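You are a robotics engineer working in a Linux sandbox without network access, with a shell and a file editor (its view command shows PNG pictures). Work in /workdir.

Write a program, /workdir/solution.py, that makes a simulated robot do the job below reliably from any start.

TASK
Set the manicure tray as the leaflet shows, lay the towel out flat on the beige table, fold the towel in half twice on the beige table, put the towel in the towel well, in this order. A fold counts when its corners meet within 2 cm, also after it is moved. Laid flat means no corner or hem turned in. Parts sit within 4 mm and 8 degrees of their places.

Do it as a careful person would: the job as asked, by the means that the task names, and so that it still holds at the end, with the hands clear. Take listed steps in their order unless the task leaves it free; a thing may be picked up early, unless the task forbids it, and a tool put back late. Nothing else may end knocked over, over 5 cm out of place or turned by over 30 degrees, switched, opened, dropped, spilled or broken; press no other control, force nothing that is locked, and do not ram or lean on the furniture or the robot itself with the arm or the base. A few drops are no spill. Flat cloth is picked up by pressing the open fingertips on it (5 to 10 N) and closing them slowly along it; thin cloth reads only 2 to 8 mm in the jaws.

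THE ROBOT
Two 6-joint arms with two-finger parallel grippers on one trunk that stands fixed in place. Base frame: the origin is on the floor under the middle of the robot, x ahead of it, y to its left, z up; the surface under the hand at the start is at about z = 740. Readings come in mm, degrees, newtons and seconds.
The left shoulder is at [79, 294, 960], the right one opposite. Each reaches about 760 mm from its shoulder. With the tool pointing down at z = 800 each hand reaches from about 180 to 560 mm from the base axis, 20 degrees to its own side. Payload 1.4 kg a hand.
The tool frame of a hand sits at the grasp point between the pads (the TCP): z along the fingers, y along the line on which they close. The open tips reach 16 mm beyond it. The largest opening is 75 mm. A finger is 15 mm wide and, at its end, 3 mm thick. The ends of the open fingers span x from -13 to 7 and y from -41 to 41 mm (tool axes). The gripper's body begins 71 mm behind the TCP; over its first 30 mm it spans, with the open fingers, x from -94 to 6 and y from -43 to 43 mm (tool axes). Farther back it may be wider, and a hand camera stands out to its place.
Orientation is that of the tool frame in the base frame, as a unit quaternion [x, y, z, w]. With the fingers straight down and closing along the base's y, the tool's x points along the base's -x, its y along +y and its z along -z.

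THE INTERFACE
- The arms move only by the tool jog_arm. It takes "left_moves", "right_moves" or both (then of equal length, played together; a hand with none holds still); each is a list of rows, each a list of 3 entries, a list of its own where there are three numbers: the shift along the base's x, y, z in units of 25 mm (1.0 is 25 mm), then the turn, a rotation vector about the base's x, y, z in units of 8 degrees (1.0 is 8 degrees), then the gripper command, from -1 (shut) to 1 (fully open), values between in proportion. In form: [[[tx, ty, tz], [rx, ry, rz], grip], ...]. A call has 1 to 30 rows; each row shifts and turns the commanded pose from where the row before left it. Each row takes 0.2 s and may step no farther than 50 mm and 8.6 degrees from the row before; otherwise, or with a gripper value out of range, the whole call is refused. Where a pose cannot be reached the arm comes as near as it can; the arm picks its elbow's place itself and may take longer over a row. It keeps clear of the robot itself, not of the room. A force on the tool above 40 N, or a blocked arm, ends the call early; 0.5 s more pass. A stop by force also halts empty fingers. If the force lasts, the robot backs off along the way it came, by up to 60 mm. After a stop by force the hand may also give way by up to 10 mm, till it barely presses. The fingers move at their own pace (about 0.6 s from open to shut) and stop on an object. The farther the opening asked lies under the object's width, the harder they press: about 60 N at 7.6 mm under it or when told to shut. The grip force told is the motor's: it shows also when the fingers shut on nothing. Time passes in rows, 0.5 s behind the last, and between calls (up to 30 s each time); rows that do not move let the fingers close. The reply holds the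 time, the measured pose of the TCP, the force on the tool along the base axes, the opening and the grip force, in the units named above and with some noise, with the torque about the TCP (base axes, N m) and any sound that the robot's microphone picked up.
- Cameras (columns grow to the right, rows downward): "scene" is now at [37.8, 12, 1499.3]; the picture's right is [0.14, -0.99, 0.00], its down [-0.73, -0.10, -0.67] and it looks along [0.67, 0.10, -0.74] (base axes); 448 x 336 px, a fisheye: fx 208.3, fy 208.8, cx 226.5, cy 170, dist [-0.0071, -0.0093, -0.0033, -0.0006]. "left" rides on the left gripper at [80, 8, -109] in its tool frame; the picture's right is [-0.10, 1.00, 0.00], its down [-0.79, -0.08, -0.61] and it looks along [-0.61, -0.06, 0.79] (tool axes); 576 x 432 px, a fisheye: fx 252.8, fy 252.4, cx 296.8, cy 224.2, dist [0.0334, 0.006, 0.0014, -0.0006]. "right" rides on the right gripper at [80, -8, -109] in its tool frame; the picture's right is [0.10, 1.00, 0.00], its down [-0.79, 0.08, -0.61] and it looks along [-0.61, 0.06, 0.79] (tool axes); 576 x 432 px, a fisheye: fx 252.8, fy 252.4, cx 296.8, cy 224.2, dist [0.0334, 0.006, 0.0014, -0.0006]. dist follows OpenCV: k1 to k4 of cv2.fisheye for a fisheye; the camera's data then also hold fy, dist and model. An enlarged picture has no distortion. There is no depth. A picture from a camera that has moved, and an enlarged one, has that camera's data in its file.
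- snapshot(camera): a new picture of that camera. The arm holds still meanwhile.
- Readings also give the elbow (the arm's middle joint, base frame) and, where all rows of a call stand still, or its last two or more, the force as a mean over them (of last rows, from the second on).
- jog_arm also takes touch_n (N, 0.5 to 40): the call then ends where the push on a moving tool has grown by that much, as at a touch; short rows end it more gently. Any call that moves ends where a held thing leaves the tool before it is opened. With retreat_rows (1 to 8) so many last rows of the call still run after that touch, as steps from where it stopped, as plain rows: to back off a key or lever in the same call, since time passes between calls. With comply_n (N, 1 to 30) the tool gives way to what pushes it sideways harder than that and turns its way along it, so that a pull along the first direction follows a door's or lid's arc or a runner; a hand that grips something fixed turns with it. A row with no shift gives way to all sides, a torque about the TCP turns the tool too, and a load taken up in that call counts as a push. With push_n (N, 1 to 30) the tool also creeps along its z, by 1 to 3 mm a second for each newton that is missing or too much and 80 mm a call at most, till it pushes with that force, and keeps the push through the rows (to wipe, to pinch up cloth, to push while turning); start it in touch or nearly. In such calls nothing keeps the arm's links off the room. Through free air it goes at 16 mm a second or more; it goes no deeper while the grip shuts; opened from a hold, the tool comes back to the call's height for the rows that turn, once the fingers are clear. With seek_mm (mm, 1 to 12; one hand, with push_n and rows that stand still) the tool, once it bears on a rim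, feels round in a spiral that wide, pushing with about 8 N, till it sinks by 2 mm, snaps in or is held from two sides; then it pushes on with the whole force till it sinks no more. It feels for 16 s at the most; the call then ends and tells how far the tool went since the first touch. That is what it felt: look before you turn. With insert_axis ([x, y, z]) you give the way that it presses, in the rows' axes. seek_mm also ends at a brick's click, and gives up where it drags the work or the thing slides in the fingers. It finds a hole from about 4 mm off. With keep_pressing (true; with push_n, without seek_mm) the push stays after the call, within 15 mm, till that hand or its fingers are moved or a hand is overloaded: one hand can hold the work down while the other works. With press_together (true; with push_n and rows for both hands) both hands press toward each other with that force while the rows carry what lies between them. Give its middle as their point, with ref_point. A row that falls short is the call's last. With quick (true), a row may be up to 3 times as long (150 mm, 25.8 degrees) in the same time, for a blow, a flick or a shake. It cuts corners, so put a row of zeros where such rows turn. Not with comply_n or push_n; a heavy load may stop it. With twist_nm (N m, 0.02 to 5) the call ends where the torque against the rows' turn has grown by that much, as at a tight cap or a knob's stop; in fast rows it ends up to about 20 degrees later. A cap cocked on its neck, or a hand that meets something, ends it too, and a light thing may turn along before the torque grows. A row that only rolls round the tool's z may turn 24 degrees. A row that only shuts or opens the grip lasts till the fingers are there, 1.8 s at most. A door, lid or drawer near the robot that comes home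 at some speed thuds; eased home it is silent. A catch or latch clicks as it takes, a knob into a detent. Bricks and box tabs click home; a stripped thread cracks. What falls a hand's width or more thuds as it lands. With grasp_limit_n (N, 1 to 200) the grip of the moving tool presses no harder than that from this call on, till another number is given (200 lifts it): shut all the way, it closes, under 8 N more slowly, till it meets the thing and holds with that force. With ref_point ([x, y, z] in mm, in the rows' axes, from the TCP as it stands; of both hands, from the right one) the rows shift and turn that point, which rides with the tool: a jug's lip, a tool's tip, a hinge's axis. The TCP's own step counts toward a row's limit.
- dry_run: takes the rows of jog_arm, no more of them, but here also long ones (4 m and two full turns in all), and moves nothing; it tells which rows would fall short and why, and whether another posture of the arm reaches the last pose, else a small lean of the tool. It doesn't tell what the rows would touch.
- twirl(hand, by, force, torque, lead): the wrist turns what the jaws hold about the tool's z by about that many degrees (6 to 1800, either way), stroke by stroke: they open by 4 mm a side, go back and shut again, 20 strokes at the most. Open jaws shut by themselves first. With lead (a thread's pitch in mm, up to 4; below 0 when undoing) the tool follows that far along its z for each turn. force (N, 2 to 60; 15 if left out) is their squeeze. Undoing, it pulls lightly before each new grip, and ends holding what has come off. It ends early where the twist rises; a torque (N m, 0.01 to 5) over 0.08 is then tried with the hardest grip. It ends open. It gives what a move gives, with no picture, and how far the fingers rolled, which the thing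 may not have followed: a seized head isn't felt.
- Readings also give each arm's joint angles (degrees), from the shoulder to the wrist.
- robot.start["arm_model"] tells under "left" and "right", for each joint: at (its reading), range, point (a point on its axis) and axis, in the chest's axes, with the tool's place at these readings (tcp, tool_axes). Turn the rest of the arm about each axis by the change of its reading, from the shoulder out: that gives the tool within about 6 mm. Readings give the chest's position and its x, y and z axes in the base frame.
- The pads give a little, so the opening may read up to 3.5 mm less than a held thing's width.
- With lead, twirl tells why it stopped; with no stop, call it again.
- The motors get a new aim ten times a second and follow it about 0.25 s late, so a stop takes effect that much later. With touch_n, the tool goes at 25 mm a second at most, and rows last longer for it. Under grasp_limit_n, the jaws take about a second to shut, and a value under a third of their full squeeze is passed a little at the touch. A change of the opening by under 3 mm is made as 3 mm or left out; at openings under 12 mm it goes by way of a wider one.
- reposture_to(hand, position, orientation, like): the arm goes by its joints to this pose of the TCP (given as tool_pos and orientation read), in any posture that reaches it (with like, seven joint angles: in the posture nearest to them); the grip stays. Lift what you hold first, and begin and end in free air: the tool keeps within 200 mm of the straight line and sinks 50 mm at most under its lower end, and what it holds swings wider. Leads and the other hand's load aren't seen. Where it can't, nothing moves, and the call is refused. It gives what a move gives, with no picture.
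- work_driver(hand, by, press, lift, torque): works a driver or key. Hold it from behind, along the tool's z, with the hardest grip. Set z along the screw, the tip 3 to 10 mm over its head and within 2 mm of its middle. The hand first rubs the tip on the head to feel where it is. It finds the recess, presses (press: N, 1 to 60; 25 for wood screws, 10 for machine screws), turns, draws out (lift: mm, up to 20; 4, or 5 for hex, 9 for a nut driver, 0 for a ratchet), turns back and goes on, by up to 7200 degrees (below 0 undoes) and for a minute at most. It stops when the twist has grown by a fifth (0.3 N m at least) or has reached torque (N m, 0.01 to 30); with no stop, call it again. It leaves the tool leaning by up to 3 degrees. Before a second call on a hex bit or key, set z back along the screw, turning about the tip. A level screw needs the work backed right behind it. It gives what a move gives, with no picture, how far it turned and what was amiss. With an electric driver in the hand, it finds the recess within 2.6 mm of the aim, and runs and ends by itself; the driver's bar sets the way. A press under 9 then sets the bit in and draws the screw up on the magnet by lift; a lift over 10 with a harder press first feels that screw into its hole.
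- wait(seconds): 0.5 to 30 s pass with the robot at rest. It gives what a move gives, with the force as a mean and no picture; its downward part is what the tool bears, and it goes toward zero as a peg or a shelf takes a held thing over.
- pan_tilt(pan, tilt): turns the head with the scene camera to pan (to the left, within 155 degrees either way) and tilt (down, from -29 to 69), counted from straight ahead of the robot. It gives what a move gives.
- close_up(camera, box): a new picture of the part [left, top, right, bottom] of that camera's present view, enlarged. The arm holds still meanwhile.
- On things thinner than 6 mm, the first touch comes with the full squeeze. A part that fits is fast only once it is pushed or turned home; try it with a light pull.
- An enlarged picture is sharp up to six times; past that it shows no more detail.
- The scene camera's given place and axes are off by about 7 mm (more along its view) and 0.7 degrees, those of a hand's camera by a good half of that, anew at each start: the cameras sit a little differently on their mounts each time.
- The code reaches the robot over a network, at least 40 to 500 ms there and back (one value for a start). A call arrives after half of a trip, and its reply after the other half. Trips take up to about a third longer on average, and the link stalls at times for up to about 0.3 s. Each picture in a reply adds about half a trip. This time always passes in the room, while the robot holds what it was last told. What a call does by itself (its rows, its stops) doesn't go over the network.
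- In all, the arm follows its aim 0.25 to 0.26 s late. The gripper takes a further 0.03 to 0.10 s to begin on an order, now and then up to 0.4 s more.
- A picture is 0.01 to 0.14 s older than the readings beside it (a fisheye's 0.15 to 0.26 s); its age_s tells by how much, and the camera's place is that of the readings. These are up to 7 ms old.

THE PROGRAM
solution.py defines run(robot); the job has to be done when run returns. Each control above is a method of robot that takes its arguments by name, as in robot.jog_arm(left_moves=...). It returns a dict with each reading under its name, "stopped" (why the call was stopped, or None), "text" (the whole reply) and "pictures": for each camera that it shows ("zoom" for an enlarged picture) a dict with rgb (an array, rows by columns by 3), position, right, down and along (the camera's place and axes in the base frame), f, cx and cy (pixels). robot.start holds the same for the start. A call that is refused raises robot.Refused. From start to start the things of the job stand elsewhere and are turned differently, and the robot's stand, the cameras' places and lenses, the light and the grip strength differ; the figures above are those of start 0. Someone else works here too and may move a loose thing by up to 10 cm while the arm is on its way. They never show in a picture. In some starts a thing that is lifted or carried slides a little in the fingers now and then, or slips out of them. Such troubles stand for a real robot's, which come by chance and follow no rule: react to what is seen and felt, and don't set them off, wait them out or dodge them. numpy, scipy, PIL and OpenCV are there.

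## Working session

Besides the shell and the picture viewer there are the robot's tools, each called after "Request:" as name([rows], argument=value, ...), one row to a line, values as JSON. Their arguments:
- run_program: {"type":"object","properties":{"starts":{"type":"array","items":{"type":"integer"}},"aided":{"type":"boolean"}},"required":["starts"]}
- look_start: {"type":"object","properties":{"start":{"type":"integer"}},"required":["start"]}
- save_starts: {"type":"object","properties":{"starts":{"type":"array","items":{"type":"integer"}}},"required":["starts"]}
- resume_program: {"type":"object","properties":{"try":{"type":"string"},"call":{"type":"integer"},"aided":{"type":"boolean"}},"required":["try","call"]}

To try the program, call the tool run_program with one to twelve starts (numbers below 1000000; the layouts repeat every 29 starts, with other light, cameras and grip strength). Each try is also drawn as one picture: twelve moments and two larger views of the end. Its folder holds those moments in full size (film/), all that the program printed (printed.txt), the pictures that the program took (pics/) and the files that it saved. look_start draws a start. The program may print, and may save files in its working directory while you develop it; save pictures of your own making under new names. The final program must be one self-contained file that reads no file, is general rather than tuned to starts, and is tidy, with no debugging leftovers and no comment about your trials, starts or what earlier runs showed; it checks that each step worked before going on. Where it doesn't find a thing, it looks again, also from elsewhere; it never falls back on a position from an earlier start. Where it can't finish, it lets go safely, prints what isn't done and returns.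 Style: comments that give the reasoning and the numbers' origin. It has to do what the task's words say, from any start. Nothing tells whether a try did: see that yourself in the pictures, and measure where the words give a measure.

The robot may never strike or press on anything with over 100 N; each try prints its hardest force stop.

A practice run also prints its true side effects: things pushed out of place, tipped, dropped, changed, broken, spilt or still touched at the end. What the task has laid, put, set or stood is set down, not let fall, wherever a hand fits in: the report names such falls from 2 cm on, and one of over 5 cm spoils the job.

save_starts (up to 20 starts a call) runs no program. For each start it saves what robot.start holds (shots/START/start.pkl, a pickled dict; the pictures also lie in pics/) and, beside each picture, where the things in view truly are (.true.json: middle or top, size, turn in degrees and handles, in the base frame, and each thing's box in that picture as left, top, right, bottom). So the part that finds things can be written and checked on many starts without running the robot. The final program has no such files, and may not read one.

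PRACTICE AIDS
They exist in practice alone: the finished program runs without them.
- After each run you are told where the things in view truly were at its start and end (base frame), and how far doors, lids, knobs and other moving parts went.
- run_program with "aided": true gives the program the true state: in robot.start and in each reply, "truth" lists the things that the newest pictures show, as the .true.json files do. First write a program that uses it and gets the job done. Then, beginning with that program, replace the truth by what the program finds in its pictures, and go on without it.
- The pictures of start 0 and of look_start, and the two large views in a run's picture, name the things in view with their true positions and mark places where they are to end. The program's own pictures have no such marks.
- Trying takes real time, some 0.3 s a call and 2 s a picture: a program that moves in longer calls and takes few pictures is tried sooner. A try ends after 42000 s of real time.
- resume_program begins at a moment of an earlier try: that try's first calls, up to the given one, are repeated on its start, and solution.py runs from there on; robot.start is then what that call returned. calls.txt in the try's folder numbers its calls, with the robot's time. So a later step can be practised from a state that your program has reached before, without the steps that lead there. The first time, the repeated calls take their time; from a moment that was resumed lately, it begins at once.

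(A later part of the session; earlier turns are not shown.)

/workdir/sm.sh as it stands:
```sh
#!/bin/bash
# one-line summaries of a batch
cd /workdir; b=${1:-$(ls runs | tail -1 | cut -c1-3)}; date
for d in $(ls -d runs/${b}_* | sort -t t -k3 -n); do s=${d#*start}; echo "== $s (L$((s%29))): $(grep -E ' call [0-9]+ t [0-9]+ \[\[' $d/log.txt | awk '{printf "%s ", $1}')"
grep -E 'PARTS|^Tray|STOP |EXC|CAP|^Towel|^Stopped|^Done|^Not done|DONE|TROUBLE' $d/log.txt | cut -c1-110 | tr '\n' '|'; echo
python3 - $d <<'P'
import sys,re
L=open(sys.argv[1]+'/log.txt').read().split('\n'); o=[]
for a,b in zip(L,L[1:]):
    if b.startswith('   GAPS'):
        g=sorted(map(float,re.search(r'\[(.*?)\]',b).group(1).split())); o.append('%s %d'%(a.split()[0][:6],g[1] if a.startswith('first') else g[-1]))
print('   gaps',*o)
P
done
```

Request:
run_program(starts=[6,13,15,28,9,27,7,1,4,11,16,23], aided=true)

```text
start 6: the program ran to its end; ended at 406 s after 197 calls; force stops 0; side effects: set towel is still touched; picture: runs/070_start6/film.png
truly, at the start (base frame, mm): manicure tray middle [431.0, 30.0, 752.0], turned 102.0 degrees; hand lotion bottle middle [304.0, -271.0, 797.0], turned 25.0 degrees; cleanser bottle middle [562.0, -380.0, 782.0], turned -133.0 degrees; shine block middle [380.0, -383.0, 782.0], turned 25.0 degrees; salon file middle [523.0, -215.0, 805.0], turned -90.0 degrees; soaking cup middle [451.0, -374.0, 761.0], turned -165.0 degrees; cuticle cream jar middle [233.0, -209.0, 762.0], turned 113.0 degrees; dappen pot middle [447.0, -245.0, 766.0], turned -103.0 degrees; cuticle pusher middle [375.0, -295.0, 806.0], turned -90.0 degrees; towel middle [398.0, 211.0, 764.0], its own corners [[484.0, 286.0, 744.0], [406.0, 224.0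, 743.0], [254.0, 142.0, 747.0], [420.0, 285.0, 755.0]], 23% lying open; beige table top [628.0, -390.0, 740.0], turned -90.0 degrees; towel well top [492.0, 42.0, 746.0], turned 102.0 degrees; manicure board middle [410.0, -255.0, 754.0], turned -90.0 degrees
truly, at the end (base frame, mm): manicure tray middle [439.0, 3.0, 752.0], turned 100.0 degrees; hand lotion bottle middle [304.0, -271.0, 797.0], turned 25.0 degrees; cleanser bottle middle [562.0, -380.0, 782.0], turned -133.0 degrees; shine block middle [380.0, -383.0, 782.0], turned 25.0 degrees; salon file middle [523.0, -215.0, 805.0], turned -90.0 degrees; soaking cup middle [451.0, -374.0, 761.0], turned -165.0 degrees; cuticle cream jar middle [233.0, -209.0, 762.0], turned 113.0 degrees; dappen pot middle [447.0, -245.0, 766.0], turned -103.0 degrees; cuticle pusher middle [375.0, -295.0, 806.0], turned -90.0 degrees; towel middle [464.0, 375.0, 954.0], its own corners [[440.0, 429.0, 1010.0], [437.0, 440.0, 1017.0], [471.0, 427.0, 1041.0], [445.0, 420.0, 988.0]], 10% lying open; beige table top [628.0, -390.0, 740.0], turned -90.0 degrees; towel well top [500.0, 14.0, 746.0], turned 100.0 degrees

start 13: the program ran to its end; ended at 435 s after 204 calls; force stops 0; side effects: none; picture: runs/070_start13/film.png
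truly, at the start (base frame, mm): manicure tray middle [429.0, -88.0, 752.0], turned 179.0 degrees; hand lotion bottle middle [619.0, -229.0, 789.0], turned 171.0 degrees; cleanser bottle middle [653.0, -424.0, 782.0], turned 52.0 degrees; shine block middle [709.0, -484.0, 782.0], turned 43.0 degrees; salon file middle [573.0, -315.0, 805.0], turned -90.0 degrees; soaking cup middle [492.0, -391.0, 769.0], turned -89.0 degrees; cuticle cream jar middle [293.0, -311.0, 766.0], turned -96.0 degrees; dappen pot middle [472.0, -488.0, 758.0], turned -34.0 degrees; cuticle pusher middle [425.0, -395.0, 806.0], turned -90.0 degrees; towel middle [480.0, 211.0, 762.0], its own corners [[578.0, 265.0, 745.0], [489.0, 219.0, 743.0], [322.0, 187.0, 769.0], [538.0, 294.0, 750.0]], 31% lying open; beige table top [677.0, -490.0, 740.0], turned -90.0 degrees; towel well top [430.0, -26.0, 746.0], turned 179.0 degrees; manicure board middle [460.0, -355.0, 754.0], turned -90.0 degrees
truly, at the end (base frame, mm): manicure tray middle [431.0, -113.0, 752.0], turned 179.0 degrees; hand lotion bottle middle [619.0, -229.0, 789.0], turned 171.0 degrees; cleanser bottle middle [653.0, -424.0, 782.0], turned 52.0 degrees; shine block middle [709.0, -484.0, 782.0], turned 43.0 degrees; salon file middle [573.0, -315.0, 805.0], turned -90.0 degrees; soaking cup middle [492.0, -391.0, 769.0], turned -89.0 degrees; cuticle cream jar middle [293.0, -311.0, 766.0], turned -96.0 degrees; dappen pot middle [472.0, -488.0, 758.0], turned -34.0 degrees; cuticle pusher middle [425.0, -395.0, 806.0], turned -90.0 degrees; towel middle [433.0, -47.0, 758.0], its own corners [[370.0, 29.0, 754.0], [350.0, 22.0, 757.0], [365.0, 21.0, 769.0], [365.0, 17.0, 749.0]], 27% lying open; beige table top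 [677.0, -490.0, 740.0], turned -90.0 degrees; towel well top [432.0, -51.0, 746.0], turned 179.0 degrees

start 15: the program ran to its end; ended at 820 s after 381 calls; force stops 2, the hardest at 44 N; side effects: none; picture: runs/070_start15/film.png
truly, at the start (base frame, mm): manicure tray middle [456.0, -40.0, 752.0], turned -102.0 degrees; hand lotion bottle middle [530.0, -504.0, 789.0], turned -154.0 degrees; cleanser bottle middle [588.0, -462.0, 782.0], turned 166.0 degrees; shine block middle [291.0, -218.0, 782.0], turned 171.0 degrees; salon file middle [573.0, -265.0, 805.0], turned -90.0 degrees; soaking cup middle [290.0, -340.0, 765.0], turned 88.0 degrees; cuticle cream jar middle [330.0, -469.0, 762.0], turned -130.0 degrees; dappen pot middle [623.0, -513.0, 758.0], turned -5.0 degrees; cuticle pusher middle [425.0, -345.0, 806.0], turned -90.0 degrees; towel middle [457.0, 189.0, 764.0], its own corners [[532.0, 274.0, 744.0], [463.0, 201.0, 743.0], [313.0, 115.0, 753.0], [486.0, 270.0, 750.0]], 27% lying open; beige table top [677.0, -440.0, 740.0], turned -90.0 degrees; towel well top [395.0, -27.0, 746.0], turned -102.0 degrees; manicure board middle [460.0, -305.0, 754.0], turned -90.0 degrees
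truly, at the end (base frame, mm): manicure tray middle [456.0, -57.0, 752.0], turned -99.0 degrees; hand lotion bottle middle [530.0, -504.0, 789.0], turned -154.0 degrees; cleanser bottle middle [588.0, -462.0, 782.0], turned 166.0 degrees; shine block middle [291.0, -218.0, 782.0], turned 171.0 degrees; salon file middle [573.0, -265.0, 805.0], turned -90.0 degrees; soaking cup middle [290.0, -340.0, 765.0], turned 88.0 degrees; cuticle cream jar middle [330.0, -469.0, 762.0], turned -130.0 degrees; cuticle pusher middle [425.0, -345.0, 806.0], turned -90.0 degrees; towel middle [398.0, -47.0, 758.0], its own corners [[321.0, -99.0, 754.0], [320.0, -118.0, 758.0], [339.0, -126.0, 766.0], [328.0, -102.0, 749.0]], 28% lying open; beige table top [677.0, -440.0, 740.0], turned -90.0 degrees; towel well top [395.0, -47.0, 746.0], turned -99.0 degrees

start 28: the program ran to its end; ended at 402 s after 184 calls; force stops 0; side effects: none; picture: runs/070_start28/film.png
truly, at the start (base frame, mm): manicure tray middle [366.0, -61.0, 752.0], turned -75.0 degrees; hand lotion bottle middle [495.0, -481.0, 789.0], turned 80.0 degrees; cleanser bottle middle [542.0, -304.0, 782.0], turned -180.0 degrees; shine block middle [533.0, -418.0, 782.0], turned 84.0 degrees; salon file middle [471.0, -257.0, 805.0], turned -90.0 degrees; soaking cup middle [450.0, -409.0, 761.0], turned 78.0 degrees; cuticle cream jar middle [221.0, -294.0, 770.0], turned -29.0 degrees; dappen pot middle [296.0, -450.0, 758.0], turned -134.0 degrees; cuticle pusher middle [324.0, -339.0, 806.0], turned -90.0 degrees; towel middle [373.0, 169.0, 765.0], its own corners [[430.0, 266.0, 743.0], [367.0, 179.0, 743.0], [246.0, 63.0, 752.0], [378.0, 249.0, 757.0]], 27% lying open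; beige table top [577.0, -440.0, 740.0], turned -90.0 degrees; towel well top [306.0, -77.0, 746.0], turned -75.0 degrees; manicure board middle [359.0, -298.0, 754.0], turned -90.0 degrees
truly, at the end (base frame, mm): manicure tray middle [368.0, -68.0, 752.0], turned -73.0 degrees; hand lotion bottle middle [495.0, -481.0, 789.0], turned 80.0 degrees; cleanser bottle middle [542.0, -304.0, 782.0], turned -180.0 degrees; shine block middle [533.0, -418.0, 782.0], turned 84.0 degrees; salon file middle [471.0, -257.0, 805.0], turned -90.0 degrees; soaking cup middle [450.0, -409.0, 761.0], turned 78.0 degrees; cuticle cream jar middle [221.0, -294.0, 770.0], turned -29.0 degrees; dappen pot middle [296.0, -450.0, 758.0], turned -134.0 degrees; cuticle pusher middle [324.0, -339.0, 806.0], turned -90.0 degrees; towel middle [319.0, -75.0, 758.0], its own corners [[295.0, -172.0, 755.0], [283.0, -171.0, 765.0], [298.0, -167.0, 770.0], [304.0, -173.0, 749.0]], 28% lying open; towel well top [308.0, -86.0, 746.0], turned -73.0 degrees

start 9: the program ran to its end; ended at 442 s after 196 calls; force stops 0; side effects: none; picture: runs/070_start9/film.png
truly, at the start (base frame, mm): manicure tray middle [417.0, -14.0, 752.0], turned -173.0 degrees; hand lotion bottle middle [395.0, -294.0, 797.0], turned 99.0 degrees; cleanser bottle middle [347.0, -363.0, 790.0], turned -162.0 degrees; shine block middle [520.0, -284.0, 790.0], turned 177.0 degrees; salon file middle [595.0, -286.0, 805.0], turned -90.0 degrees; soaking cup middle [456.0, -415.0, 765.0], turned 100.0 degrees; cuticle cream jar middle [285.0, -341.0, 762.0], turned 178.0 degrees; dappen pot middle [636.0, -136.0, 758.0], turned -130.0 degrees; cuticle pusher middle [447.0, -365.0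, 806.0], turned -90.0 degrees; towel middle [457.0, 222.0, 764.0], its own corners [[539.0, 299.0, 744.0], [466.0, 230.0, 743.0], [315.0, 148.0, 749.0], [477.0, 308.0, 747.0]], 26% lying open; beige table top [677.0, -440.0, 740.0], turned -90.0 degrees; towel well top [409.0, 47.0, 746.0], turned -173.0 degrees; manicure board middle [482.0, -325.0, 754.0], turned -90.0 degrees
truly, at the end (base frame, mm): manicure tray middle [422.0, -44.0, 752.0], turned -172.0 degrees; hand lotion bottle middle [395.0, -294.0, 797.0], turned 99.0 degrees; cleanser bottle middle [347.0, -363.0, 790.0], turned -162.0 degrees; shine block middle [520.0, -284.0, 790.0], turned 177.0 degrees; salon file middle [595.0, -286.0, 805.0], turned -90.0 degrees; soaking cup middle [456.0, -415.0, 765.0], turned 100.0 degrees; cuticle cream jar middle [285.0, -341.0, 762.0], turned 178.0 degrees; dappen pot middle [636.0, -136.0, 758.0], turned -130.0 degrees; cuticle pusher middle [447.0, -365.0, 806.0], turned -90.0 degrees; towel middle [422.0, 14.0, 758.0], its own corners [[337.0, 65.0, 754.0], [328.0, 62.0, 765.0], [334.0, 57.0, 772.0], [338.0, 53.0, 749.0]], 27% lying open; beige table top [677.0, -440.0, 740.0], turned -90.0 degrees; towel well top [414.0, 17.0, 746.0], turned -172.0 degrees

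start 27: the program ran to its end; ended at 802 s after 400 calls; force stops 0; side effects: none; picture: runs/070_start27/film.png
truly, at the start (base frame, mm): manicure tray middle [474.0, 87.0, 752.0], turned 167.0 degrees; hand lotion bottle middle [510.0, -317.0, 789.0], turned -122.0 degrees; cleanser bottle middle [662.0, -239.0, 773.0], turned 134.0 degrees; shine block middle [542.0, -227.0, 790.0], turned -79.0 degrees; salon file middle [573.0, -165.0, 805.0], turned -90.0 degrees; soaking cup middle [495.0, -163.0, 769.0], turned 79.0 degrees; cuticle cream jar middle [469.0, -470.0, 762.0], turned -138.0 degrees; dappen pot middle [322.0, -364.0, 758.0], turned -81.0 degrees; cuticle pusher middle [425.0, -245.0, 806.0], turned -90.0 degrees; towel middle [535.0, 285.0, 766.0], its own corners [[618.0, 357.0, 744.0], [541.0, 293.0, 743.0], [395.0, 209.0, 754.0], [563.0, 351.0, 743.0]], 26% lying open; beige table top [677.0, -340.0, 740.0], turned -90.0 degrees; towel well top [488.0, 148.0, 746.0], turned 167.0 degrees; manicure board middle [460.0, -205.0, 754.0], turned -90.0 degrees
truly, at the end (base frame, mm): manicure tray middle [467.0, 55.0, 752.0], turned 167.0 degrees; hand lotion bottle middle [510.0, -317.0, 789.0], turned -122.0 degrees; cleanser bottle middle [662.0, -239.0, 773.0], turned 134.0 degrees; shine block middle [542.0, -227.0, 790.0], turned -79.0 degrees; salon file middle [573.0, -165.0, 805.0], turned -90.0 degrees; soaking cup middle [495.0, -163.0, 769.0], turned 79.0 degrees; cuticle cream jar middle [469.0, -470.0, 762.0], turned -138.0 degrees; dappen pot middle [322.0, -364.0, 758.0], turned -81.0 degrees; cuticle pusher middle [425.0, -245.0, 806.0], turned -90.0 degrees; towel middle [384.0, 369.0,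 760.0], its own corners [[322.0, 213.0, 759.0], [354.0, 374.0, 774.0], [344.0, 502.0, 743.0], [314.0, 456.0, 743.0]], 29% lying open; beige table top [677.0, -340.0, 740.0], turned -90.0 degrees; towel well top [481.0, 115.0, 746.0], turned 167.0 degrees

start 7: the program ran to its end; ended at 497 s after 220 calls; force stops 0; side effects: none; picture: runs/070_start7/film.png
truly, at the start (base frame, mm): manicure tray middle [424.0, 35.0, 752.0], turned -157.0 degrees; hand lotion bottle middle [531.0, -418.0, 789.0], turned 126.0 degrees; cleanser bottle middle [388.0, -378.0, 755.0], turned 1.0 degrees; shine block middle [341.0, -256.0, 790.0], turned 56.0 degrees; salon file middle [523.0, -215.0, 805.0], turned -90.0 degrees; soaking cup middle [272.0, -341.0, 766.0], turned -170.0 degrees; cuticle cream jar middle [461.0, -367.0, 762.0], turned -144.0 degrees; dappen pot middle [293.0, -261.0, 766.0], turned -168.0 degrees; cuticle pusher middle [375.0, -295.0, 806.0], turned -90.0 degrees; towel middle [515.0, 238.0, 768.0], its own corners [[599.0, 310.0, 744.0], [519.0, 248.0, 743.0], [372.0, 165.0, 763.0], [547.0, 315.0, 751.0]], 23% lying open; beige table top [627.0, -390.0, 740.0], turned -90.0 degrees; towel well top [400.0, 92.0, 746.0], turned -157.0 degrees; manicure board middle [410.0, -255.0, 754.0], turned -90.0 degrees
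truly, at the end (base frame, mm): manicure tray middle [432.0, 12.0, 752.0], turned -156.0 degrees; hand lotion bottle middle [531.0, -418.0, 789.0], turned 126.0 degrees; cleanser bottle middle [388.0, -378.0, 755.0], turned 1.0 degrees; shine block middle [341.0, -256.0, 790.0], turned 56.0 degrees; salon file middle [523.0, -215.0, 805.0], turned -90.0 degrees; soaking cup middle [272.0, -341.0, 766.0], turned -170.0 degrees; cuticle cream jar middle [461.0, -367.0, 762.0], turned -144.0 degrees; dappen pot middle [293.0, -261.0, 766.0], turned -168.0 degrees; cuticle pusher middle [375.0, -295.0, 806.0], turned -90.0 degrees; towel middle [408.0, 80.0, 758.0], its own corners [[315.0, 115.0, 753.0], [305.0, 105.0, 764.0], [316.0, 104.0, 771.0], [315.0, 102.0, 749.0]], 28% lying open; beige table top [627.0, -390.0, 740.0], turned -90.0 degrees; towel well top [407.0, 69.0, 746.0], turned -156.0 degrees

start 1: the program ran to its end; ended at 334 s after 160 calls; force stops 0; side effects: none; picture: runs/070_start1/film.png
truly, at the start (base frame, mm): manicure tray middle [385.0, -49.0, 752.0], turned -91.0 degrees; hand lotion bottle middle [468.0, -427.0, 758.0], turned 4.0 degrees; cleanser bottle middle [348.0, -471.0, 782.0], turned -127.0 degrees; shine block middle [304.0, -408.0, 782.0], turned -79.0 degrees; salon file middle [524.0, -246.0, 805.0], turned -88.0 degrees; soaking cup middle [529.0, -316.0, 769.0], turned 127.0 degrees; cuticle cream jar middle [515.0, -491.0, 762.0], turned 22.0 degrees; dappen pot middle [458.0, -296.0, 766.0], turned -3.0 degrees; cuticle pusher middle [379.0, -332.0, 806.0], turned -88.0 degrees; towel middle [475.0, 195.0, 764.0], its own corners [[572.0, 256.0, 744.0], [485.0, 208.0, 743.0], [319.0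, 156.0, 749.0], [517.0, 267.0, 763.0]], 25% lying open; beige table top [627.0, -440.0, 740.0], turned -90.0 degrees; towel well top [324.0, -47.0, 746.0], turned -91.0 degrees; manicure board middle [413.0, -290.0, 754.0], turned -88.0 degrees
truly, at the end (base frame, mm): manicure tray middle [385.0, -49.0, 752.0], turned -91.0 degrees; hand lotion bottle middle [468.0, -427.0, 758.0], turned 4.0 degrees; cleanser bottle middle [348.0, -471.0, 782.0], turned -127.0 degrees; shine block middle [304.0, -408.0, 782.0], turned -79.0 degrees; salon file middle [524.0, -246.0, 805.0], turned -88.0 degrees; soaking cup middle [529.0, -316.0, 769.0], turned 127.0 degrees; cuticle cream jar middle [515.0, -491.0, 762.0], turned 22.0 degrees; dappen pot middle [458.0, -296.0, 766.0], turned -3.0 degrees; cuticle pusher middle [379.0, -332.0, 806.0], turned -88.0 degrees; towel middle [324.0, -45.0, 758.0], its own corners [[256.0, -117.0, 755.0], [260.0, -127.0, 767.0], [272.0, -122.0, 771.0], [266.0, -120.0, 749.0]], 28% lying open; beige table top [627.0, -440.0, 740.0], turned -90.0 degrees; towel well top [324.0, -47.0, 746.0], turned -91.0 degrees

start 4: the program ran to its end; ended at 1081 s after 501 calls; force stops 0; side effects: none; picture: runs/070_start4/film.png
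truly, at the start (base frame, mm): manicure tray middle [420.0, 2.0, 752.0], turned 10.0 degrees; hand lotion bottle middle [451.0, -221.0, 797.0], turned -139.0 degrees; cleanser bottle middle [594.0, -242.0, 782.0], turned 164.0 degrees; shine block middle [661.0, -406.0, 782.0], turned 22.0 degrees; salon file middle [523.0, -215.0, 805.0], turned -90.0 degrees; soaking cup middle [275.0, -407.0, 761.0], turned 89.0 degrees; cuticle cream jar middle [233.0, -214.0, 762.0], turned 139.0 degrees; dappen pot middle [445.0, -460.0, 758.0], turned -32.0 degrees; cuticle pusher middle [375.0, -295.0, 806.0], turned -90.0 degrees; towel middle [439.0, 218.0, 766.0], its own corners [[526.0, 285.0, 743.0], [445.0, 223.0, 743.0], [290.0, 164.0, 743.0], [474.0, 290.0, 749.0]], 25% lying open; beige table top [627.0, -390.0, 740.0], turned -90.0 degrees; towel well top [431.0, -59.0, 746.0], turned 10.0 degrees; manicure board middle [410.0, -255.0, 754.0], turned -90.0 degrees
truly, at the end (base frame, mm): manicure tray middle [422.0, -3.0, 752.0], turned 11.0 degrees; hand lotion bottle middle [451.0, -221.0, 797.0], turned -139.0 degrees; cleanser bottle middle [594.0, -242.0, 782.0], turned 164.0 degrees; shine block middle [661.0, -406.0, 782.0], turned 22.0 degrees; salon file middle [523.0, -215.0, 805.0], turned -90.0 degrees; soaking cup middle [275.0, -407.0, 761.0], turned 89.0 degrees; cuticle cream jar middle [233.0, -214.0, 762.0], turned 139.0 degrees; dappen pot middle [445.0, -460.0, 758.0], turned -32.0 degrees; cuticle pusher middle [375.0, -295.0, 806.0], turned -90.0 degrees; towel middle [444.0, -68.0, 759.0], its own corners [[366.0, -18.0, 749.0], [360.0, -18.0, 768.0], [356.0, -18.0, 760.0], [365.0, -7.0, 755.0]], 28% lying open; beige table top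 [627.0, -390.0, 740.0], turned -90.0 degrees; towel well top [434.0, -64.0, 746.0], turned 11.0 degrees

start 11: the program ran to its end; ended at 422 s after 193 calls; force stops 0; side effects: none; picture: runs/070_start11/film.png
truly, at the start (base frame, mm): manicure tray middle [427.0, 31.0, 752.0], turned 169.0 degrees; hand lotion bottle middle [463.0, -464.0, 789.0], turned 178.0 degrees; cleanser bottle middle [624.0, -253.0, 782.0], turned -70.0 degrees; shine block middle [366.0, -492.0, 782.0], turned -173.0 degrees; salon file middle [523.0, -215.0, 805.0], turned -90.0 degrees; soaking cup middle [609.0, -359.0, 761.0], turned -146.0 degrees; cuticle cream jar middle [390.0, -396.0, 762.0], turned 166.0 degrees; dappen pot middle [291.0, -265.0, 766.0], turned -54.0 degrees; cuticle pusher middle [375.0, -295.0, 806.0], turned -90.0 degrees; towel middle [410.0, 258.0, 764.0], its own corners [[506.0, 312.0, 744.0], [418.0, 260.0, 743.0], [259.0, 213.0, 747.0], [461.0, 342.0, 747.0]], 29% lying open; beige table top [627.0, -390.0, 740.0], turned -90.0 degrees; towel well top [439.0, 92.0, 746.0], turned 169.0 degrees; manicure board middle [410.0, -255.0, 754.0], turned -90.0 degrees
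truly, at the end (base frame, mm): manicure tray middle [423.0, 4.0, 752.0], turned 169.0 degrees; hand lotion bottle middle [463.0, -464.0, 789.0], turned 178.0 degrees; cleanser bottle middle [624.0, -253.0, 782.0], turned -70.0 degrees; shine block middle [366.0, -492.0, 782.0], turned -173.0 degrees; salon file middle [523.0, -215.0, 805.0], turned -90.0 degrees; soaking cup middle [609.0, -359.0, 761.0], turned -146.0 degrees; cuticle cream jar middle [390.0, -396.0, 762.0], turned 166.0 degrees; dappen pot middle [291.0, -265.0, 766.0], turned -54.0 degrees; cuticle pusher middle [375.0, -295.0, 806.0], turned -90.0 degrees; towel middle [440.0, 70.0, 758.0], its own corners [[346.0, 31.0, 758.0], [355.0, 23.0, 753.0], [354.0, 35.0, 749.0], [349.0, 43.0, 765.0]], 27% lying open; beige table top [627.0, -390.0, 740.0], turned -90.0 degrees; towel well top [434.0, 65.0, 746.0], turned 169.0 degrees

start 16: the program ran to its end; ended at 376 s after 176 calls; force stops 0; side effects: none; picture: runs/070_start16/film.png
truly, at the start (base frame, mm): manicure tray middle [414.0, -6.0, 752.0], turned -79.0 degrees; hand lotion bottle middle [270.0, -291.0, 797.0], turned 104.0 degrees; cleanser bottle middle [592.0, -247.0, 755.0], turned -90.0 degrees; shine block middle [439.0, -470.0, 782.0], turned 2.0 degrees; salon file middle [512.0, -210.0, 805.0], turned -90.0 degrees; soaking cup middle [504.0, -409.0, 761.0], turned 66.0 degrees; cuticle cream jar middle [289.0, -209.0, 770.0], turned -90.0 degrees; dappen pot middle [585.0, -328.0, 758.0], turned -136.0 degrees; cuticle pusher middle [365.0, -291.0, 806.0], turned -90.0 degrees; towel middle [384.0, 307.0, 763.0], its own corners [[495.0, 340.0, 745.0], [401.0, 313.0, 743.0], [221.0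, 313.0, 751.0], [448.0, 366.0, 752.0]], 28% lying open; beige table top [627.0, -390.0, 740.0], turned -90.0 degrees; towel well top [353.0, -18.0, 746.0], turned -79.0 degrees; manicure board middle [400.0, -251.0, 754.0], turned -90.0 degrees
truly, at the end (base frame, mm): manicure tray middle [415.0, -14.0, 752.0], turned -77.0 degrees; hand lotion bottle middle [270.0, -291.0, 797.0], turned 104.0 degrees; cleanser bottle middle [592.0, -247.0, 755.0], turned -90.0 degrees; shine block middle [439.0, -470.0, 782.0], turned 2.0 degrees; salon file middle [512.0, -210.0, 805.0], turned -90.0 degrees; soaking cup middle [504.0, -409.0, 761.0], turned 66.0 degrees; cuticle cream jar middle [289.0, -209.0, 770.0], turned -90.0 degrees; dappen pot middle [585.0, -328.0, 758.0], turned -136.0 degrees; cuticle pusher middle [365.0, -291.0, 806.0], turned -90.0 degrees; towel middle [359.0, -32.0, 758.0], its own corners [[308.0, -117.0, 755.0], [310.0, -123.0, 769.0], [322.0, -119.0, 773.0], [314.0, -115.0, 749.0]], 27% lying open; beige table top [627.0, -390.0, 740.0], turned -90.0 degrees; towel well top [354.0, -28.0, 746.0], turned -77.0 degrees

start 23: the program ran to its end; ended at 689 s after 306 calls; force stops 0; side effects: set towel is still touched; picture: runs/070_start23/film.png
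truly, at the start (base frame, mm): manicure tray middle [447.0, -110.0, 752.0], turned 94.0 degrees; hand lotion bottle middle [472.0, -544.0, 789.0], turned 45.0 degrees; cleanser bottle middle [474.0, -248.0, 767.0], turned 3.0 degrees; shine block middle [595.0, -433.0, 782.0], turned 70.0 degrees; salon file middle [523.0, -316.0, 805.0], turned -90.0 degrees; soaking cup middle [398.0, -305.0, 769.0], turned -140.0 degrees; cuticle cream jar middle [321.0, -356.0, 770.0], turned -57.0 degrees; dappen pot middle [405.0, -472.0, 758.0], turned -9.0 degrees; cuticle pusher middle [375.0, -395.0, 806.0], turned -90.0 degrees; towel middle [467.0, 146.0, 762.0], its own corners [[543.0, 227.0, 744.0], [473.0, 155.0, 743.0], [320.0, 69.0, 748.0], [493.0, 229.0, 750.0]], 30% lying open; beige table top [627.0, -490.0, 740.0], turned -90.0 degrees; towel well top [509.0, -106.0, 746.0], turned 94.0 degrees; manicure board middle [410.0, -355.0, 754.0], turned -90.0 degrees
truly, at the end (base frame, mm): manicure tray middle [447.0, -110.0, 752.0], turned 94.0 degrees; hand lotion bottle middle [472.0, -544.0, 789.0], turned 45.0 degrees; cleanser bottle middle [474.0, -248.0, 767.0], turned 3.0 degrees; shine block middle [595.0, -433.0, 782.0], turned 70.0 degrees; salon file middle [523.0, -316.0, 805.0], turned -90.0 degrees; soaking cup middle [398.0, -305.0, 769.0], turned -140.0 degrees; cuticle cream jar middle [321.0, -356.0, 770.0], turned -57.0 degrees; dappen pot middle [405.0, -472.0, 758.0], turned -9.0 degrees; cuticle pusher middle [375.0, -395.0, 806.0], turned -90.0 degrees; towel middle [516.0, -83.0, 769.0], its own corners [[551.0, -131.0, 820.0], [560.0, -140.0, 808.0], [556.0, -143.0, 785.0], [537.0, -111.0, 842.0]], 21% lying open; beige table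 top [627.0, -490.0, 740.0], turned -90.0 degrees; towel well top [509.0, -106.0, 746.0], turned 94.0 degrees; manicure board middle [410.0, -356.0, 754.0], turned -90.0 degrees; manicure tray leaflet middle [747.0, -242.0, 873.0], turned -90.0 degrees
```

```bash
cd /workdir && ./sm.sh 070; grep VARIANT runs/070_*/log.txt | sed 's/runs.070_start//;s/.log.txt:VARIANT//' | tr '\n' ';'; echo; python tools/gaps.py 070; python tools/first.py 070
```

```text
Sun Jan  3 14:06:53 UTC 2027
== 1 (L1): None turn_over lay_flat first_fold second_fold put_in_well 
DONE|
   gaps first_ 17 second 13 put_in 17
== 4 (L4): None turn_over lay_flat first_fold lay_flat lay_flat lay_flat lay_flat lay_flat turn_over lay_flat first_fold second_fold put_in_well 
Towel: the right hand cannot get at the cloth|  STOP the arm stopped: row 5 (row 5: the arm would meet the robot's body; short by 6.0 mm and 1.0 degrees) [(|Towel: the arm stopped: row 5 (row 5: the arm would meet the robot's body; short by 6.0 mm and 1.0 degrees)|Towel: the right hand cannot get at the cloth|DONE|
   gaps first_ 21 first_ 25 second 15 put_in 14
== 6 (L6): None turn_over lay_flat first_fold second_fold 
TROUBLE no way|
   gaps first_ 14 second 20
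== 7 (L7): None turn_over lay_flat smooth first_fold second_fold put_in_well 
DONE|
   gaps first_ 18 second 12 put_in 14
== 9 (L9): None turn_over lay_flat first_fold second_fold put_in_well 
DONE|
   gaps first_ 19 second 12 put_in 13
== 11 (L11): None turn_over lay_flat first_fold second_fold put_in_well 
DONE|
   gaps first_ 14 second 13 put_in 21
== 13 (L13): None turn_over lay_flat first_fold second_fold put_in_well 
DONE|
   gaps first_ 24 second 16 put_in 21
== 15 (L15): None turn_over lay_flat first_fold lay_flat smooth lay_flat smooth first_fold second_fold put_in_well put_in_well put_in_well 
  STOP the arm stopped: stopped in row 14 (left hand): the force on the tool passed its limit at 40 N (the rea|Towel: the arm stopped: stopped in row 14 (left hand): the force on the tool passed its limit at 40 N (the rea|  STOP the arm stopped: stopped in row 15 (left hand): the force on the tool passed its limit at 44 N (the rea|Towel: the arm stopped: stopped in row 15 (left hand): the force on the tool passed its limit at 44 N (the rea|DONE|
   gaps first_ 22 first_ 16 second 15 put_in 16 put_in 22 put_in 32
== 16 (L16): None turn_over lay_flat first_fold second_fold put_in_well 
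DONE|
   gaps first_ 16 second 14 put_in 14
== 23 (L23): None turn_over lay_flat first_fold lay_flat first_fold lay_flat first_fold second_fold 
TROUBLE no way|
   gaps first_ 22 first_ 18 first_ 16 second 10
== 27 (L27): None shift lay_flat smooth smooth lay_flat smooth smooth turn_over draw_corner lay_across turn_over draw_corner lay_across 
Towel: the right hand got no cloth|TROUBLE cap|
   gaps
== 28 (L28): None turn_over lay_flat first_fold second_fold put_in_well 
DONE|
   gaps first_ 8 second 17 put_in 21
1 C;11 B;13 B;15 C;16 C;23 B;27 C;28 B;4 C;6 B;7 B;9 C;
1 -1 F1 173x275 Ts[6,14] Tm[-6,16] | F2 179x146 Ts[7,12] Tm[0,10] Bm[4,-1] z23 =13 | W 136x174 Ts[3,10] Tm[-7,6] Bm[-3,-6] z22 =17
4 -1 F1 177x283 Ts[5,12] Tm[-9,19] | F1 177x277 Ts[2,8] Tm[-16,19] | F2 177x141 Ts[1,7] Tm[-5,6] Bm[9,1] z22 =14 | W 175x134 Ts[-1,11] Tm[-10,0] Bm[-6,0] z19 =14
6 -1 F1 176x275 Ts[3,7] Tm[-7,12] | F2 182x146 Ts[3,6] Tm[0,20] Bm[5,5] z21 =20
7 -1 F1 175x277 Ts[2,11] Tm[-8,15] | F2 181x142 Ts[1,11] Tm[-4,7] Bm[7,2] z22 =12 | W 173x138 Ts[5,12] Tm[-8,7] Bm[2,1] z22 =14
9 -1 F1 174x275 Ts[6,11] Tm[-6,18] | F2 179x142 Ts[7,11] Tm[-2,7] Bm[5,1] z22 =12 | W 173x139 Ts[1,12] Tm[-8,11] Bm[-3,5] z23 =13
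11 +1 F1 173x276 Ts[2,9] Tm[-2,14] | F2 176x142 Ts[-1,9] Tm[-7,7] Bm[-3,-3] z22 =13 | W 175x139 Ts[3,12] Tm[-7,5] Bm[-6,-7] z16 =20
13 -1 F1 176x276 Ts[7,14] Tm[-10,21] | F2 177x139 Ts[5,15] Tm[-8,4] Bm[2,3] z24 =16 | W 185x134 Ts[3,13] Tm[-16,4] Bm[-1,4] z20 =20
15 -1 F1 173x276 Ts[5,14] Tm[-7,20] | F1 175x273 Ts[6,10] Tm[2,16] | F2 183x144 Ts[5,10] Tm[4,8] Bm[2,-4] z21 =14 | W 177x144 Ts[-8,-2] Tm[-8,-2] Bm[6,2] z21 =15 | W 177x144 Ts[-10,0] Tm[-9,1] Bm[9,8] z21 =21 | W 137x187 Ts[1,7] Tm[-18,5] Bm[-22,-15] z17 =31
16 -1 F1 175x277 Ts[6,13] Tm[-5,15] | F2 182x146 Ts[5,13] Tm[1,13] Bm[6,2] z24 =13 | W 135x174 Ts[-1,6] Tm[-7,5] Bm[-5,-7] z24 =14
23 +1 F1 175x276 Ts[10,13] Tm[9,20] | F1 174x274 Ts[2,10] Tm[-3,18] | F1 177x271 Ts[5,8] Tm[2,15] | F2 185x138 Ts[3,8] Tm[1,2] Bm[3,-2] z23 =10
27 -1 
28 -1 F1 174x274 Ts[2,7] Tm[1,8] | F2 183x144 Ts[1,6] Tm[4,16] Bm[2,0] z22 =16 | W 141x173 Ts[4,8] Tm[10,19] Bm[8,3] z21 =21
070_4 4 27 [(186, 1, 29, 30, 6.0)] 72 254 [221.0, 29.0]
070_1 1 21 [(188, 3, -20, 10, 4.6)] 80 255 [225.0, 30.0]
070_16 16 6 [(188, 5, -9, 20, 4.2)] 82 252 [231.0, 30.0]
070_11 11 21 [(190, 18, 15, 10, 4.4)] 77 255 [240.0, 44.0]
070_23 23 35 [(190, 7, 21, 10, 4.2)] 90 254 [233.0, 30.0]
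070_9 9 32 [(193, 12, 14, 20, 5.9)] 76 251 [223.0, 42.0]
070_15 15 38 [(196, -3, -21, 10, 6.1)] 76 255 [231.0, 23.0]
070_6 6 31 [(198, 0, -20, 20, 3.6)] 78 254 [216.0, 33.0]
070_13 13 17 [(199, 16, -5, 20, 4.6)] 80 236 [238.0, 39.0]
070_7 7 35 [(201, 11, 26, 30, 3.8)] 76 253 [236.0, 35.0]
070_28 28 48 [(202, -4, 8, 20, 4.1)] 91 251 [226.0, 27.0]
```

```bash
cd /workdir && echo == 15; sed -n '/^second_fold/,$p' runs/070_start15/log.txt | cut -c1-420; echo == 4; sed -n '/^first_fold/,$p' runs/070_start4/log.txt | cut -c1-260 | head -32; head -5 runs/070_start4/log.txt; grep ^site runs/070_start4/log.txt; echo == 27; grep -v "^  let" runs/070_start27/log.txt | cut -c1-170 | head -36; python tools/holds.py v/m.png 260 070 4:2-10 27:0-10
```

```text
== 15
second_fold call 328 t 717 [[312, 415, 749], [311, 413, 759], [309, 401, 764], [307, 405, 743]] open 0.27 top 776.0 sides [10 13 21 12] area 243 rect [183. 144.]
   GAPS [ 2. 15. 11. 12.  9.  4.] [[4, 10], [4, 8], [1, -4], [0, 0]] [749 759 764 743]
  STOP the arm stopped: stopped in row 14 (left hand): the force on the tool passed its limit at 40 N (the readings are from after the stop); the commanded p [('left', [3.0, 12.0, 68.0, -99.0, -1.0, -94.0], {'wall': (38, 223)}), ('right', [-1.0, -45.0, 5.0, -35.0, -1.0, -0.0], {})]
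Towel: the arm stopped: stopped in row 14 (left hand): the force on the tool passed its limit at 40 N (the readings are from after the stop); the commanded pose is now the measured one
  let ['l miss [0, -1, 1] slant 0 yaw 0'] [[322, 352]] [[301, 415, 753], [303, 411, 768], [302, 400, 772], [298, 404, 747]]
put_in_well call 346 t 745 [[308, 417, 749], [308, 417, 759], [302, 403, 764], [305, 409, 743]] open 0.27 top 776.0 sides [10 16 22 10] area 239 rect [177. 144.]
   GAPS [ 0. 16.  9. 16.  9.  7.] [[2, 8], [2, 8], [-3, -6], [0, 0]] [749 759 764 743]
  STOP the arm stopped: stopped in row 15 (left hand): the force on the tool passed its limit at 44 N (the readings are from after the stop); the commanded p [('left', [5.0, 11.0, 70.0, -98.0, -3.0, -99.0], {'wall': (32, 223)}), ('right', [-1.0, -45.0, 5.0, -35.0, -0.0, -0.0], {})]
Towel: the arm stopped: stopped in row 15 (left hand): the force on the tool passed its limit at 44 N (the readings are from after the stop); the commanded pose is now the measured one
  let ['l miss [0, -1, 1] slant 0 yaw 0'] [[316, 355]] [[293, 415, 756], [296, 413, 769], [291, 397, 774], [295, 406, 749]]
put_in_well call 363 t 771 [[301, 420, 749], [300, 419, 759], [290, 402, 764], [299, 410, 743]] open 0.27 top 775.0 sides [10 20 24 11] area 239 rect [177. 144.]
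   GAPS [ 1. 22. 10. 20.  9. 13.] [[1, 10], [0, 9], [-9, -9], [0, 0]] [749 759 764 743]
 pinch left [337.7 354.1] L 4.7 op 61.0 cost 0 yaw -95 tilt 0 -> 14.1
  let ['l miss [-1, 6, 0] slant 9 yaw -1'] [[391, -75]] [[347, -91, 769], [348, -95, 776], [359, -56, 827], [350, -93, 765]]
put_in_well call 381 t 819 [[325, -92, 754], [324, -111, 758], [343, -118, 766], [332, -94, 749]] open 0.28 top 779.0 sides [19 22 31  9] area 230 rect [137. 187.]
   GAPS [19. 32.  8. 21. 18. 26.] [[-7, 2], [-5, -17], [15, -21], [0, 0]] [754 758 766 749]
DONE
== 4
first_fold call 141 t 284 [[331, 497, 750], [313, 247, 744], [322, 228, 743], [326, 485, 743]] open 0.52 top 760.0 sides [250  21 257  14] area 463 rect [177. 283.]
   GAPS [251. 269.  13.  21. 238. 257.] [[-5, 269], [-10, 19], [0, 0], [-10, 257]] [750 744 743 743]
 pinch left [369.8 487.2] L 2 op 59.0 cost 36 yaw -253 tilt 44 -> 6.0
 pinch right [357.4 267.5] L 2 op 59.0 cost 44 yaw 57 tilt 38 -> 6.4
  let ['r miss [-2, 14, 6] slant 3 yaw 1', 'l miss [-4, -10, -7] slant 3 yaw -1'] [[281, 221], [282, 434]] [[275, 451, 767], [259, 206, 787], [283, 183, 756], [347, 239, 742]]
lay_flat call 179 t 371 [[237, 434, 745], [256, 187, 750], [289, 177, 747], [347, 238, 742]] open 0.47 top 772.0 sides [247  34  84 224] area 420 rect [178. 264.]
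 pinch left [282.4 420.4] L 2 op 59.0 cost 22 yaw -65 tilt 10 -> 0.0
  let ['l miss [-4, -10, -7] slant 3 yaw -1'] [[275, 411]] [[236, 431, 745], [257, 188, 750], [289, 177, 747], [347, 239, 742]]
 pinch left [289.4 421. ] L 2 op 66.0 cost 29 yaw 65 tilt 30 -> 1.6
  let ['l miss [-4, -10, -7] slant 3 yaw -1'] [[269, 420]] [[256, 424, 743], [257, 188, 749], [291, 175, 748], [347, 239, 742]]
 pinch left [296.3 421.6] L 2 op 73.0 cost 28 yaw 65 tilt 30 -> 2.4
 pinch right [300.9 201.2] L 2 op 59.0 cost 30 yaw 65 tilt 30 -> 8.4
  let ['r miss [-2, 14, 6] slant 3 yaw 1'] [[287, 208]] [[267, 418, 742], [269, 183, 758], [281, 180, 745], [347, 242, 743]]
 pinch right [307.9 201.8] L 2 op 66.0 cost 33 yaw 65 tilt 30 -> 8.4
  let ['r miss [-2, 14, 6] slant 3 yaw 1'] [[290, 207]] [[267, 418, 742], [272, 180, 763], [274, 177, 743], [346, 242, 743]]
Towel: the right hand cannot get at the cloth
  let ['l miss [-4, -10, -7] slant 3 yaw -1'] [[276, 422]] [[267, 418, 742], [259, 184, 766], [284, 176, 759], [348, 242, 742]]
lay_flat call 228 t 474 [[241, 430, 743], [258, 184, 766], [283, 176, 759], [348, 241, 742]] open 0.46 top 776.0 sides [247  27  93 216] area 413 rect [175. 265.]
 pinch left [275.3 423.4] L 2 op 59.0 cost 22 yaw -64 tilt 10 -> 0.0
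  let ['l miss [-4, -10, -7] slant 3 yaw -1'] [[268, 414]] [[237, 430, 743], [259, 184, 766], [284, 176, 759], [348, 242, 742]]
  STOP the arm stopped: row 5 (row 5: the arm would meet the robot's body; short by 6.0 mm and 1.0 degrees) [('left', [28.0, 8.0, 69.0, -99.0, 20.0, 34.0], {'wall': (29, 131), 'sill': (43, 226), 'body0': (7, 224)}), ('right', [-0.0, -46.0, 5.0, -35.0, 0.0, 0.0
Towel: the arm stopped: row 5 (row 5: the arm would meet the robot's body; short by 6.0 mm and 1.0 degrees)
  let ['l miss [-4, -10, -7] slant 3 yaw -1'] [[247, 434]] [[236, 431, 743], [259, 184, 765], [283, 177, 758], [348, 242, 742]]
lay_flat call 253 t 521 [[226, 432, 743], [257, 184, 765], [282, 177, 758], [348, 241, 742]] open 0.48 top 775.0 sides [251  26  93 226] area 425 rect [178. 261.]
 pinch left [271.4 420.9] L 2 op 59.0 cost 21 yaw -63 tilt 10 -> 0.0
  let ['l miss [-4, -10, -7] slant 3 yaw -1'] [[264, 411]] [[223, 426, 743], [258, 184, 765], [283, 176, 758], [348, 242, 742]]
 pinch left [278.4 421.8] L 2 op 66.0 cost 32 yaw -63 tilt 0 -> 4.0
 pinch right [299.2 202.6] L 2 op 59.0 cost 28 yaw 67 tilt 30 -> 7.6
  let ['r miss [-2, 14, 6] slant 3 yaw 1'] [[281, 207]] [[252, 434, 748], [257, 197, 751], [266, 183, 745], [346, 242, 743]]
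 pinch right [306.2 203.5] L 2 op 66.0 cost 34 yaw 67 tilt 20 -> 8.4
  let ['r miss [-2, 14, 6] slant 3 yaw 1'] [[289, 214]] [[253, 434, 748], [263, 198, 751], [285, 180, 758], [345, 243, 742]]
Towel: the right hand cannot get at the cloth
  room 11 11 [412.2   1.3   9.9]
  push right 8.194884880935577 [ 0.  0. -1.] 0.12096047569626527
  room 5 5 [414.5  -3.5  10.6]
VARIANT C
site [240. 192.] 0 fold -1 [290. 216.] 0 202.0 527.0
site [240. 192.] 0 fold -1 [290. 216.] 0 202.0 527.0
== 27
  room 41 20 [472.9  95.  168.4]
  push left 16.19469605350161 [ 0.  0. -1.] 0.4869729506295685
  room 27 18.982110800852922 [471.8  81.  168.3]
  push left 17.415796225330578 [ 0.6 -0.4 -0.7] 0.9252420973311616
  room 7 -0.31543984619909793 [465.4  61.7 168. ]
VARIANT C
site [270. 272.] -10 fold -1 [280. 256.] 0 250.0 582.0
None call 55 t 68 [[610, 365, 745], [535, 300, 743], [386, 184, 761], [548, 356, 743]] open 0.3 top 814.0 sides [ 98 190 236  62] area 273 rect [298. 134.]
 pinch left [529.3 324.9] L 2 op 58.0 cost 0 yaw 55 tilt 0 -> 3.8
shift call 72 t 99 [[607, 367, 747], [541, 296, 743], [309, 304, 744], [410, 537, 743]] open 0.66 top 784.0 sides [ 96 232 254 260] area 568 rect [276. 258.]
 pinch left [440.7 505.8] L 1 op 54.0 cost 19 yaw 81 tilt 30 -> 5.3
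 pinch right [354.1 302.6] L 1 op 54.0 cost 31 yaw 76 tilt 44 -> 3.8
lay_flat call 110 t 178 [[585, 483, 743], [543, 232, 744], [319, 276, 757], [354, 530, 755]] open 0.77 top 765.0 sides [255 228 256 235] area 663 rect [259. 280.]
 pinch left [530.9 373.8] L 1.5 op 54.0 cost 0 yaw -99 tilt 0 -> 4.2
smooth call 126 t 205 [[694, 459, 744], [646, 217, 744], [428, 264, 761], [467, 513, 756]] open 0.75 top 766.0 sides [246 223 252 233] area 650 rect [259. 277.]
 pinch left [468.5 388.7] L 1.5 op 54.0 cost 0 yaw 79 tilt 0 -> 6.8
smooth call 142 t 236 [[590, 488, 743], [576, 236, 744], [394, 259, 765], [413, 499, 761]] open 0.75 top 780.0 sides [252 185 241 177] area 645 rect [259. 269.]
 pinch left [379.6 486.2] L 1 op 54.0 cost 13 yaw -257 tilt 30 -> 4.6
 pinch right [368.6 269.6] L 1 op 54.0 cost 29 yaw 70 tilt 44 -> 6.5
lay_flat call 178 t 310 [[469, 481, 743], [419, 253, 743], [344, 264, 752], [393, 517, 753]] open 0.62 top 761.0 sides [233  75 257  84] area 541 rect [215. 278.]
 pinch left [458.1 368.6] L 1.5 op 54.0 cost 0 yaw -97 tilt 0 -> 6.8
smooth call 197 t 345 [[571, 436, 743], [540, 248, 743], [469, 238, 752], [508, 489, 753]] open 0.61 top 767.0 sides [190  72 253  82] area 537 rect [230. 270.]
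 pinch left [454.  374.3] L 1.5 op 54.0 cost 0 yaw 80 tilt 0 -> 8.7
smooth call 213 t 375 [[596, 446, 743], [509, 251, 743], [386, 260, 753], [436, 494, 752]] open 0.71 top 765.0 sides [214 123 239 167] area 601 rect [252. 258.]
 pinch left [390.  486.4] L 1 op 54.0 cost 22 yaw -263 tilt 30 -> 8.4
 pinch right [345.1 283.7] L 1 op 54.0 cost 23 yaw 65 tilt 44 -> 7.6
turn_over call 249 t 457 [[467, 466, 743], [477, 220, 767], [490, 230, 758], [538, 467, 757]] open 0.41 top 772.0 sides [247  18 242  72] area 353 rect [152. 263.]
 pinch left [540.6 240.5] L 0 op 46.0 cost 4 yaw -260 tilt 0 -> 7.6
draw_corner call 270 t 504 [[539, 321, 743], [390, 278, 743], [470, 326, 743], [632, 384, 746]] open 0.47 top 785.0 sides [154  93 172 112] area 390 rect [207. 280.]
 pinch left [604.4 378.1] L 0 op 46.0 cost 35 yaw -34 tilt 44 -> 4.9
 pinch right [343.1 309.5] L 0 op 46.0 cost 38 yaw 66 tilt 49 -> 6.8
lay_across call 304 t 583 [[483, 294, 743], [389, 232, 768], [422, 366, 743], [374, 557, 745]] open 0.46 top 789.0 sides [115 140 196 285] area 389 rect [195. 314.]
 pinch left [437.9 314. ] L 0 op 46.0 cost 40 yaw 86 tilt 20 -> 3.4
 pinch right [329.1 323.4] L 0 op 46.0 cost 65 yaw 56 tilt 49 -> 0.0
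 pinch right [314.2 308.7] L 0 op 53.0 cost 60 yaw 56 tilt 49 -> 0.0
 pinch right [299.2 294. ] L 0 op 60.0 cost 54 yaw 56 tilt 44 -> 0.0
```

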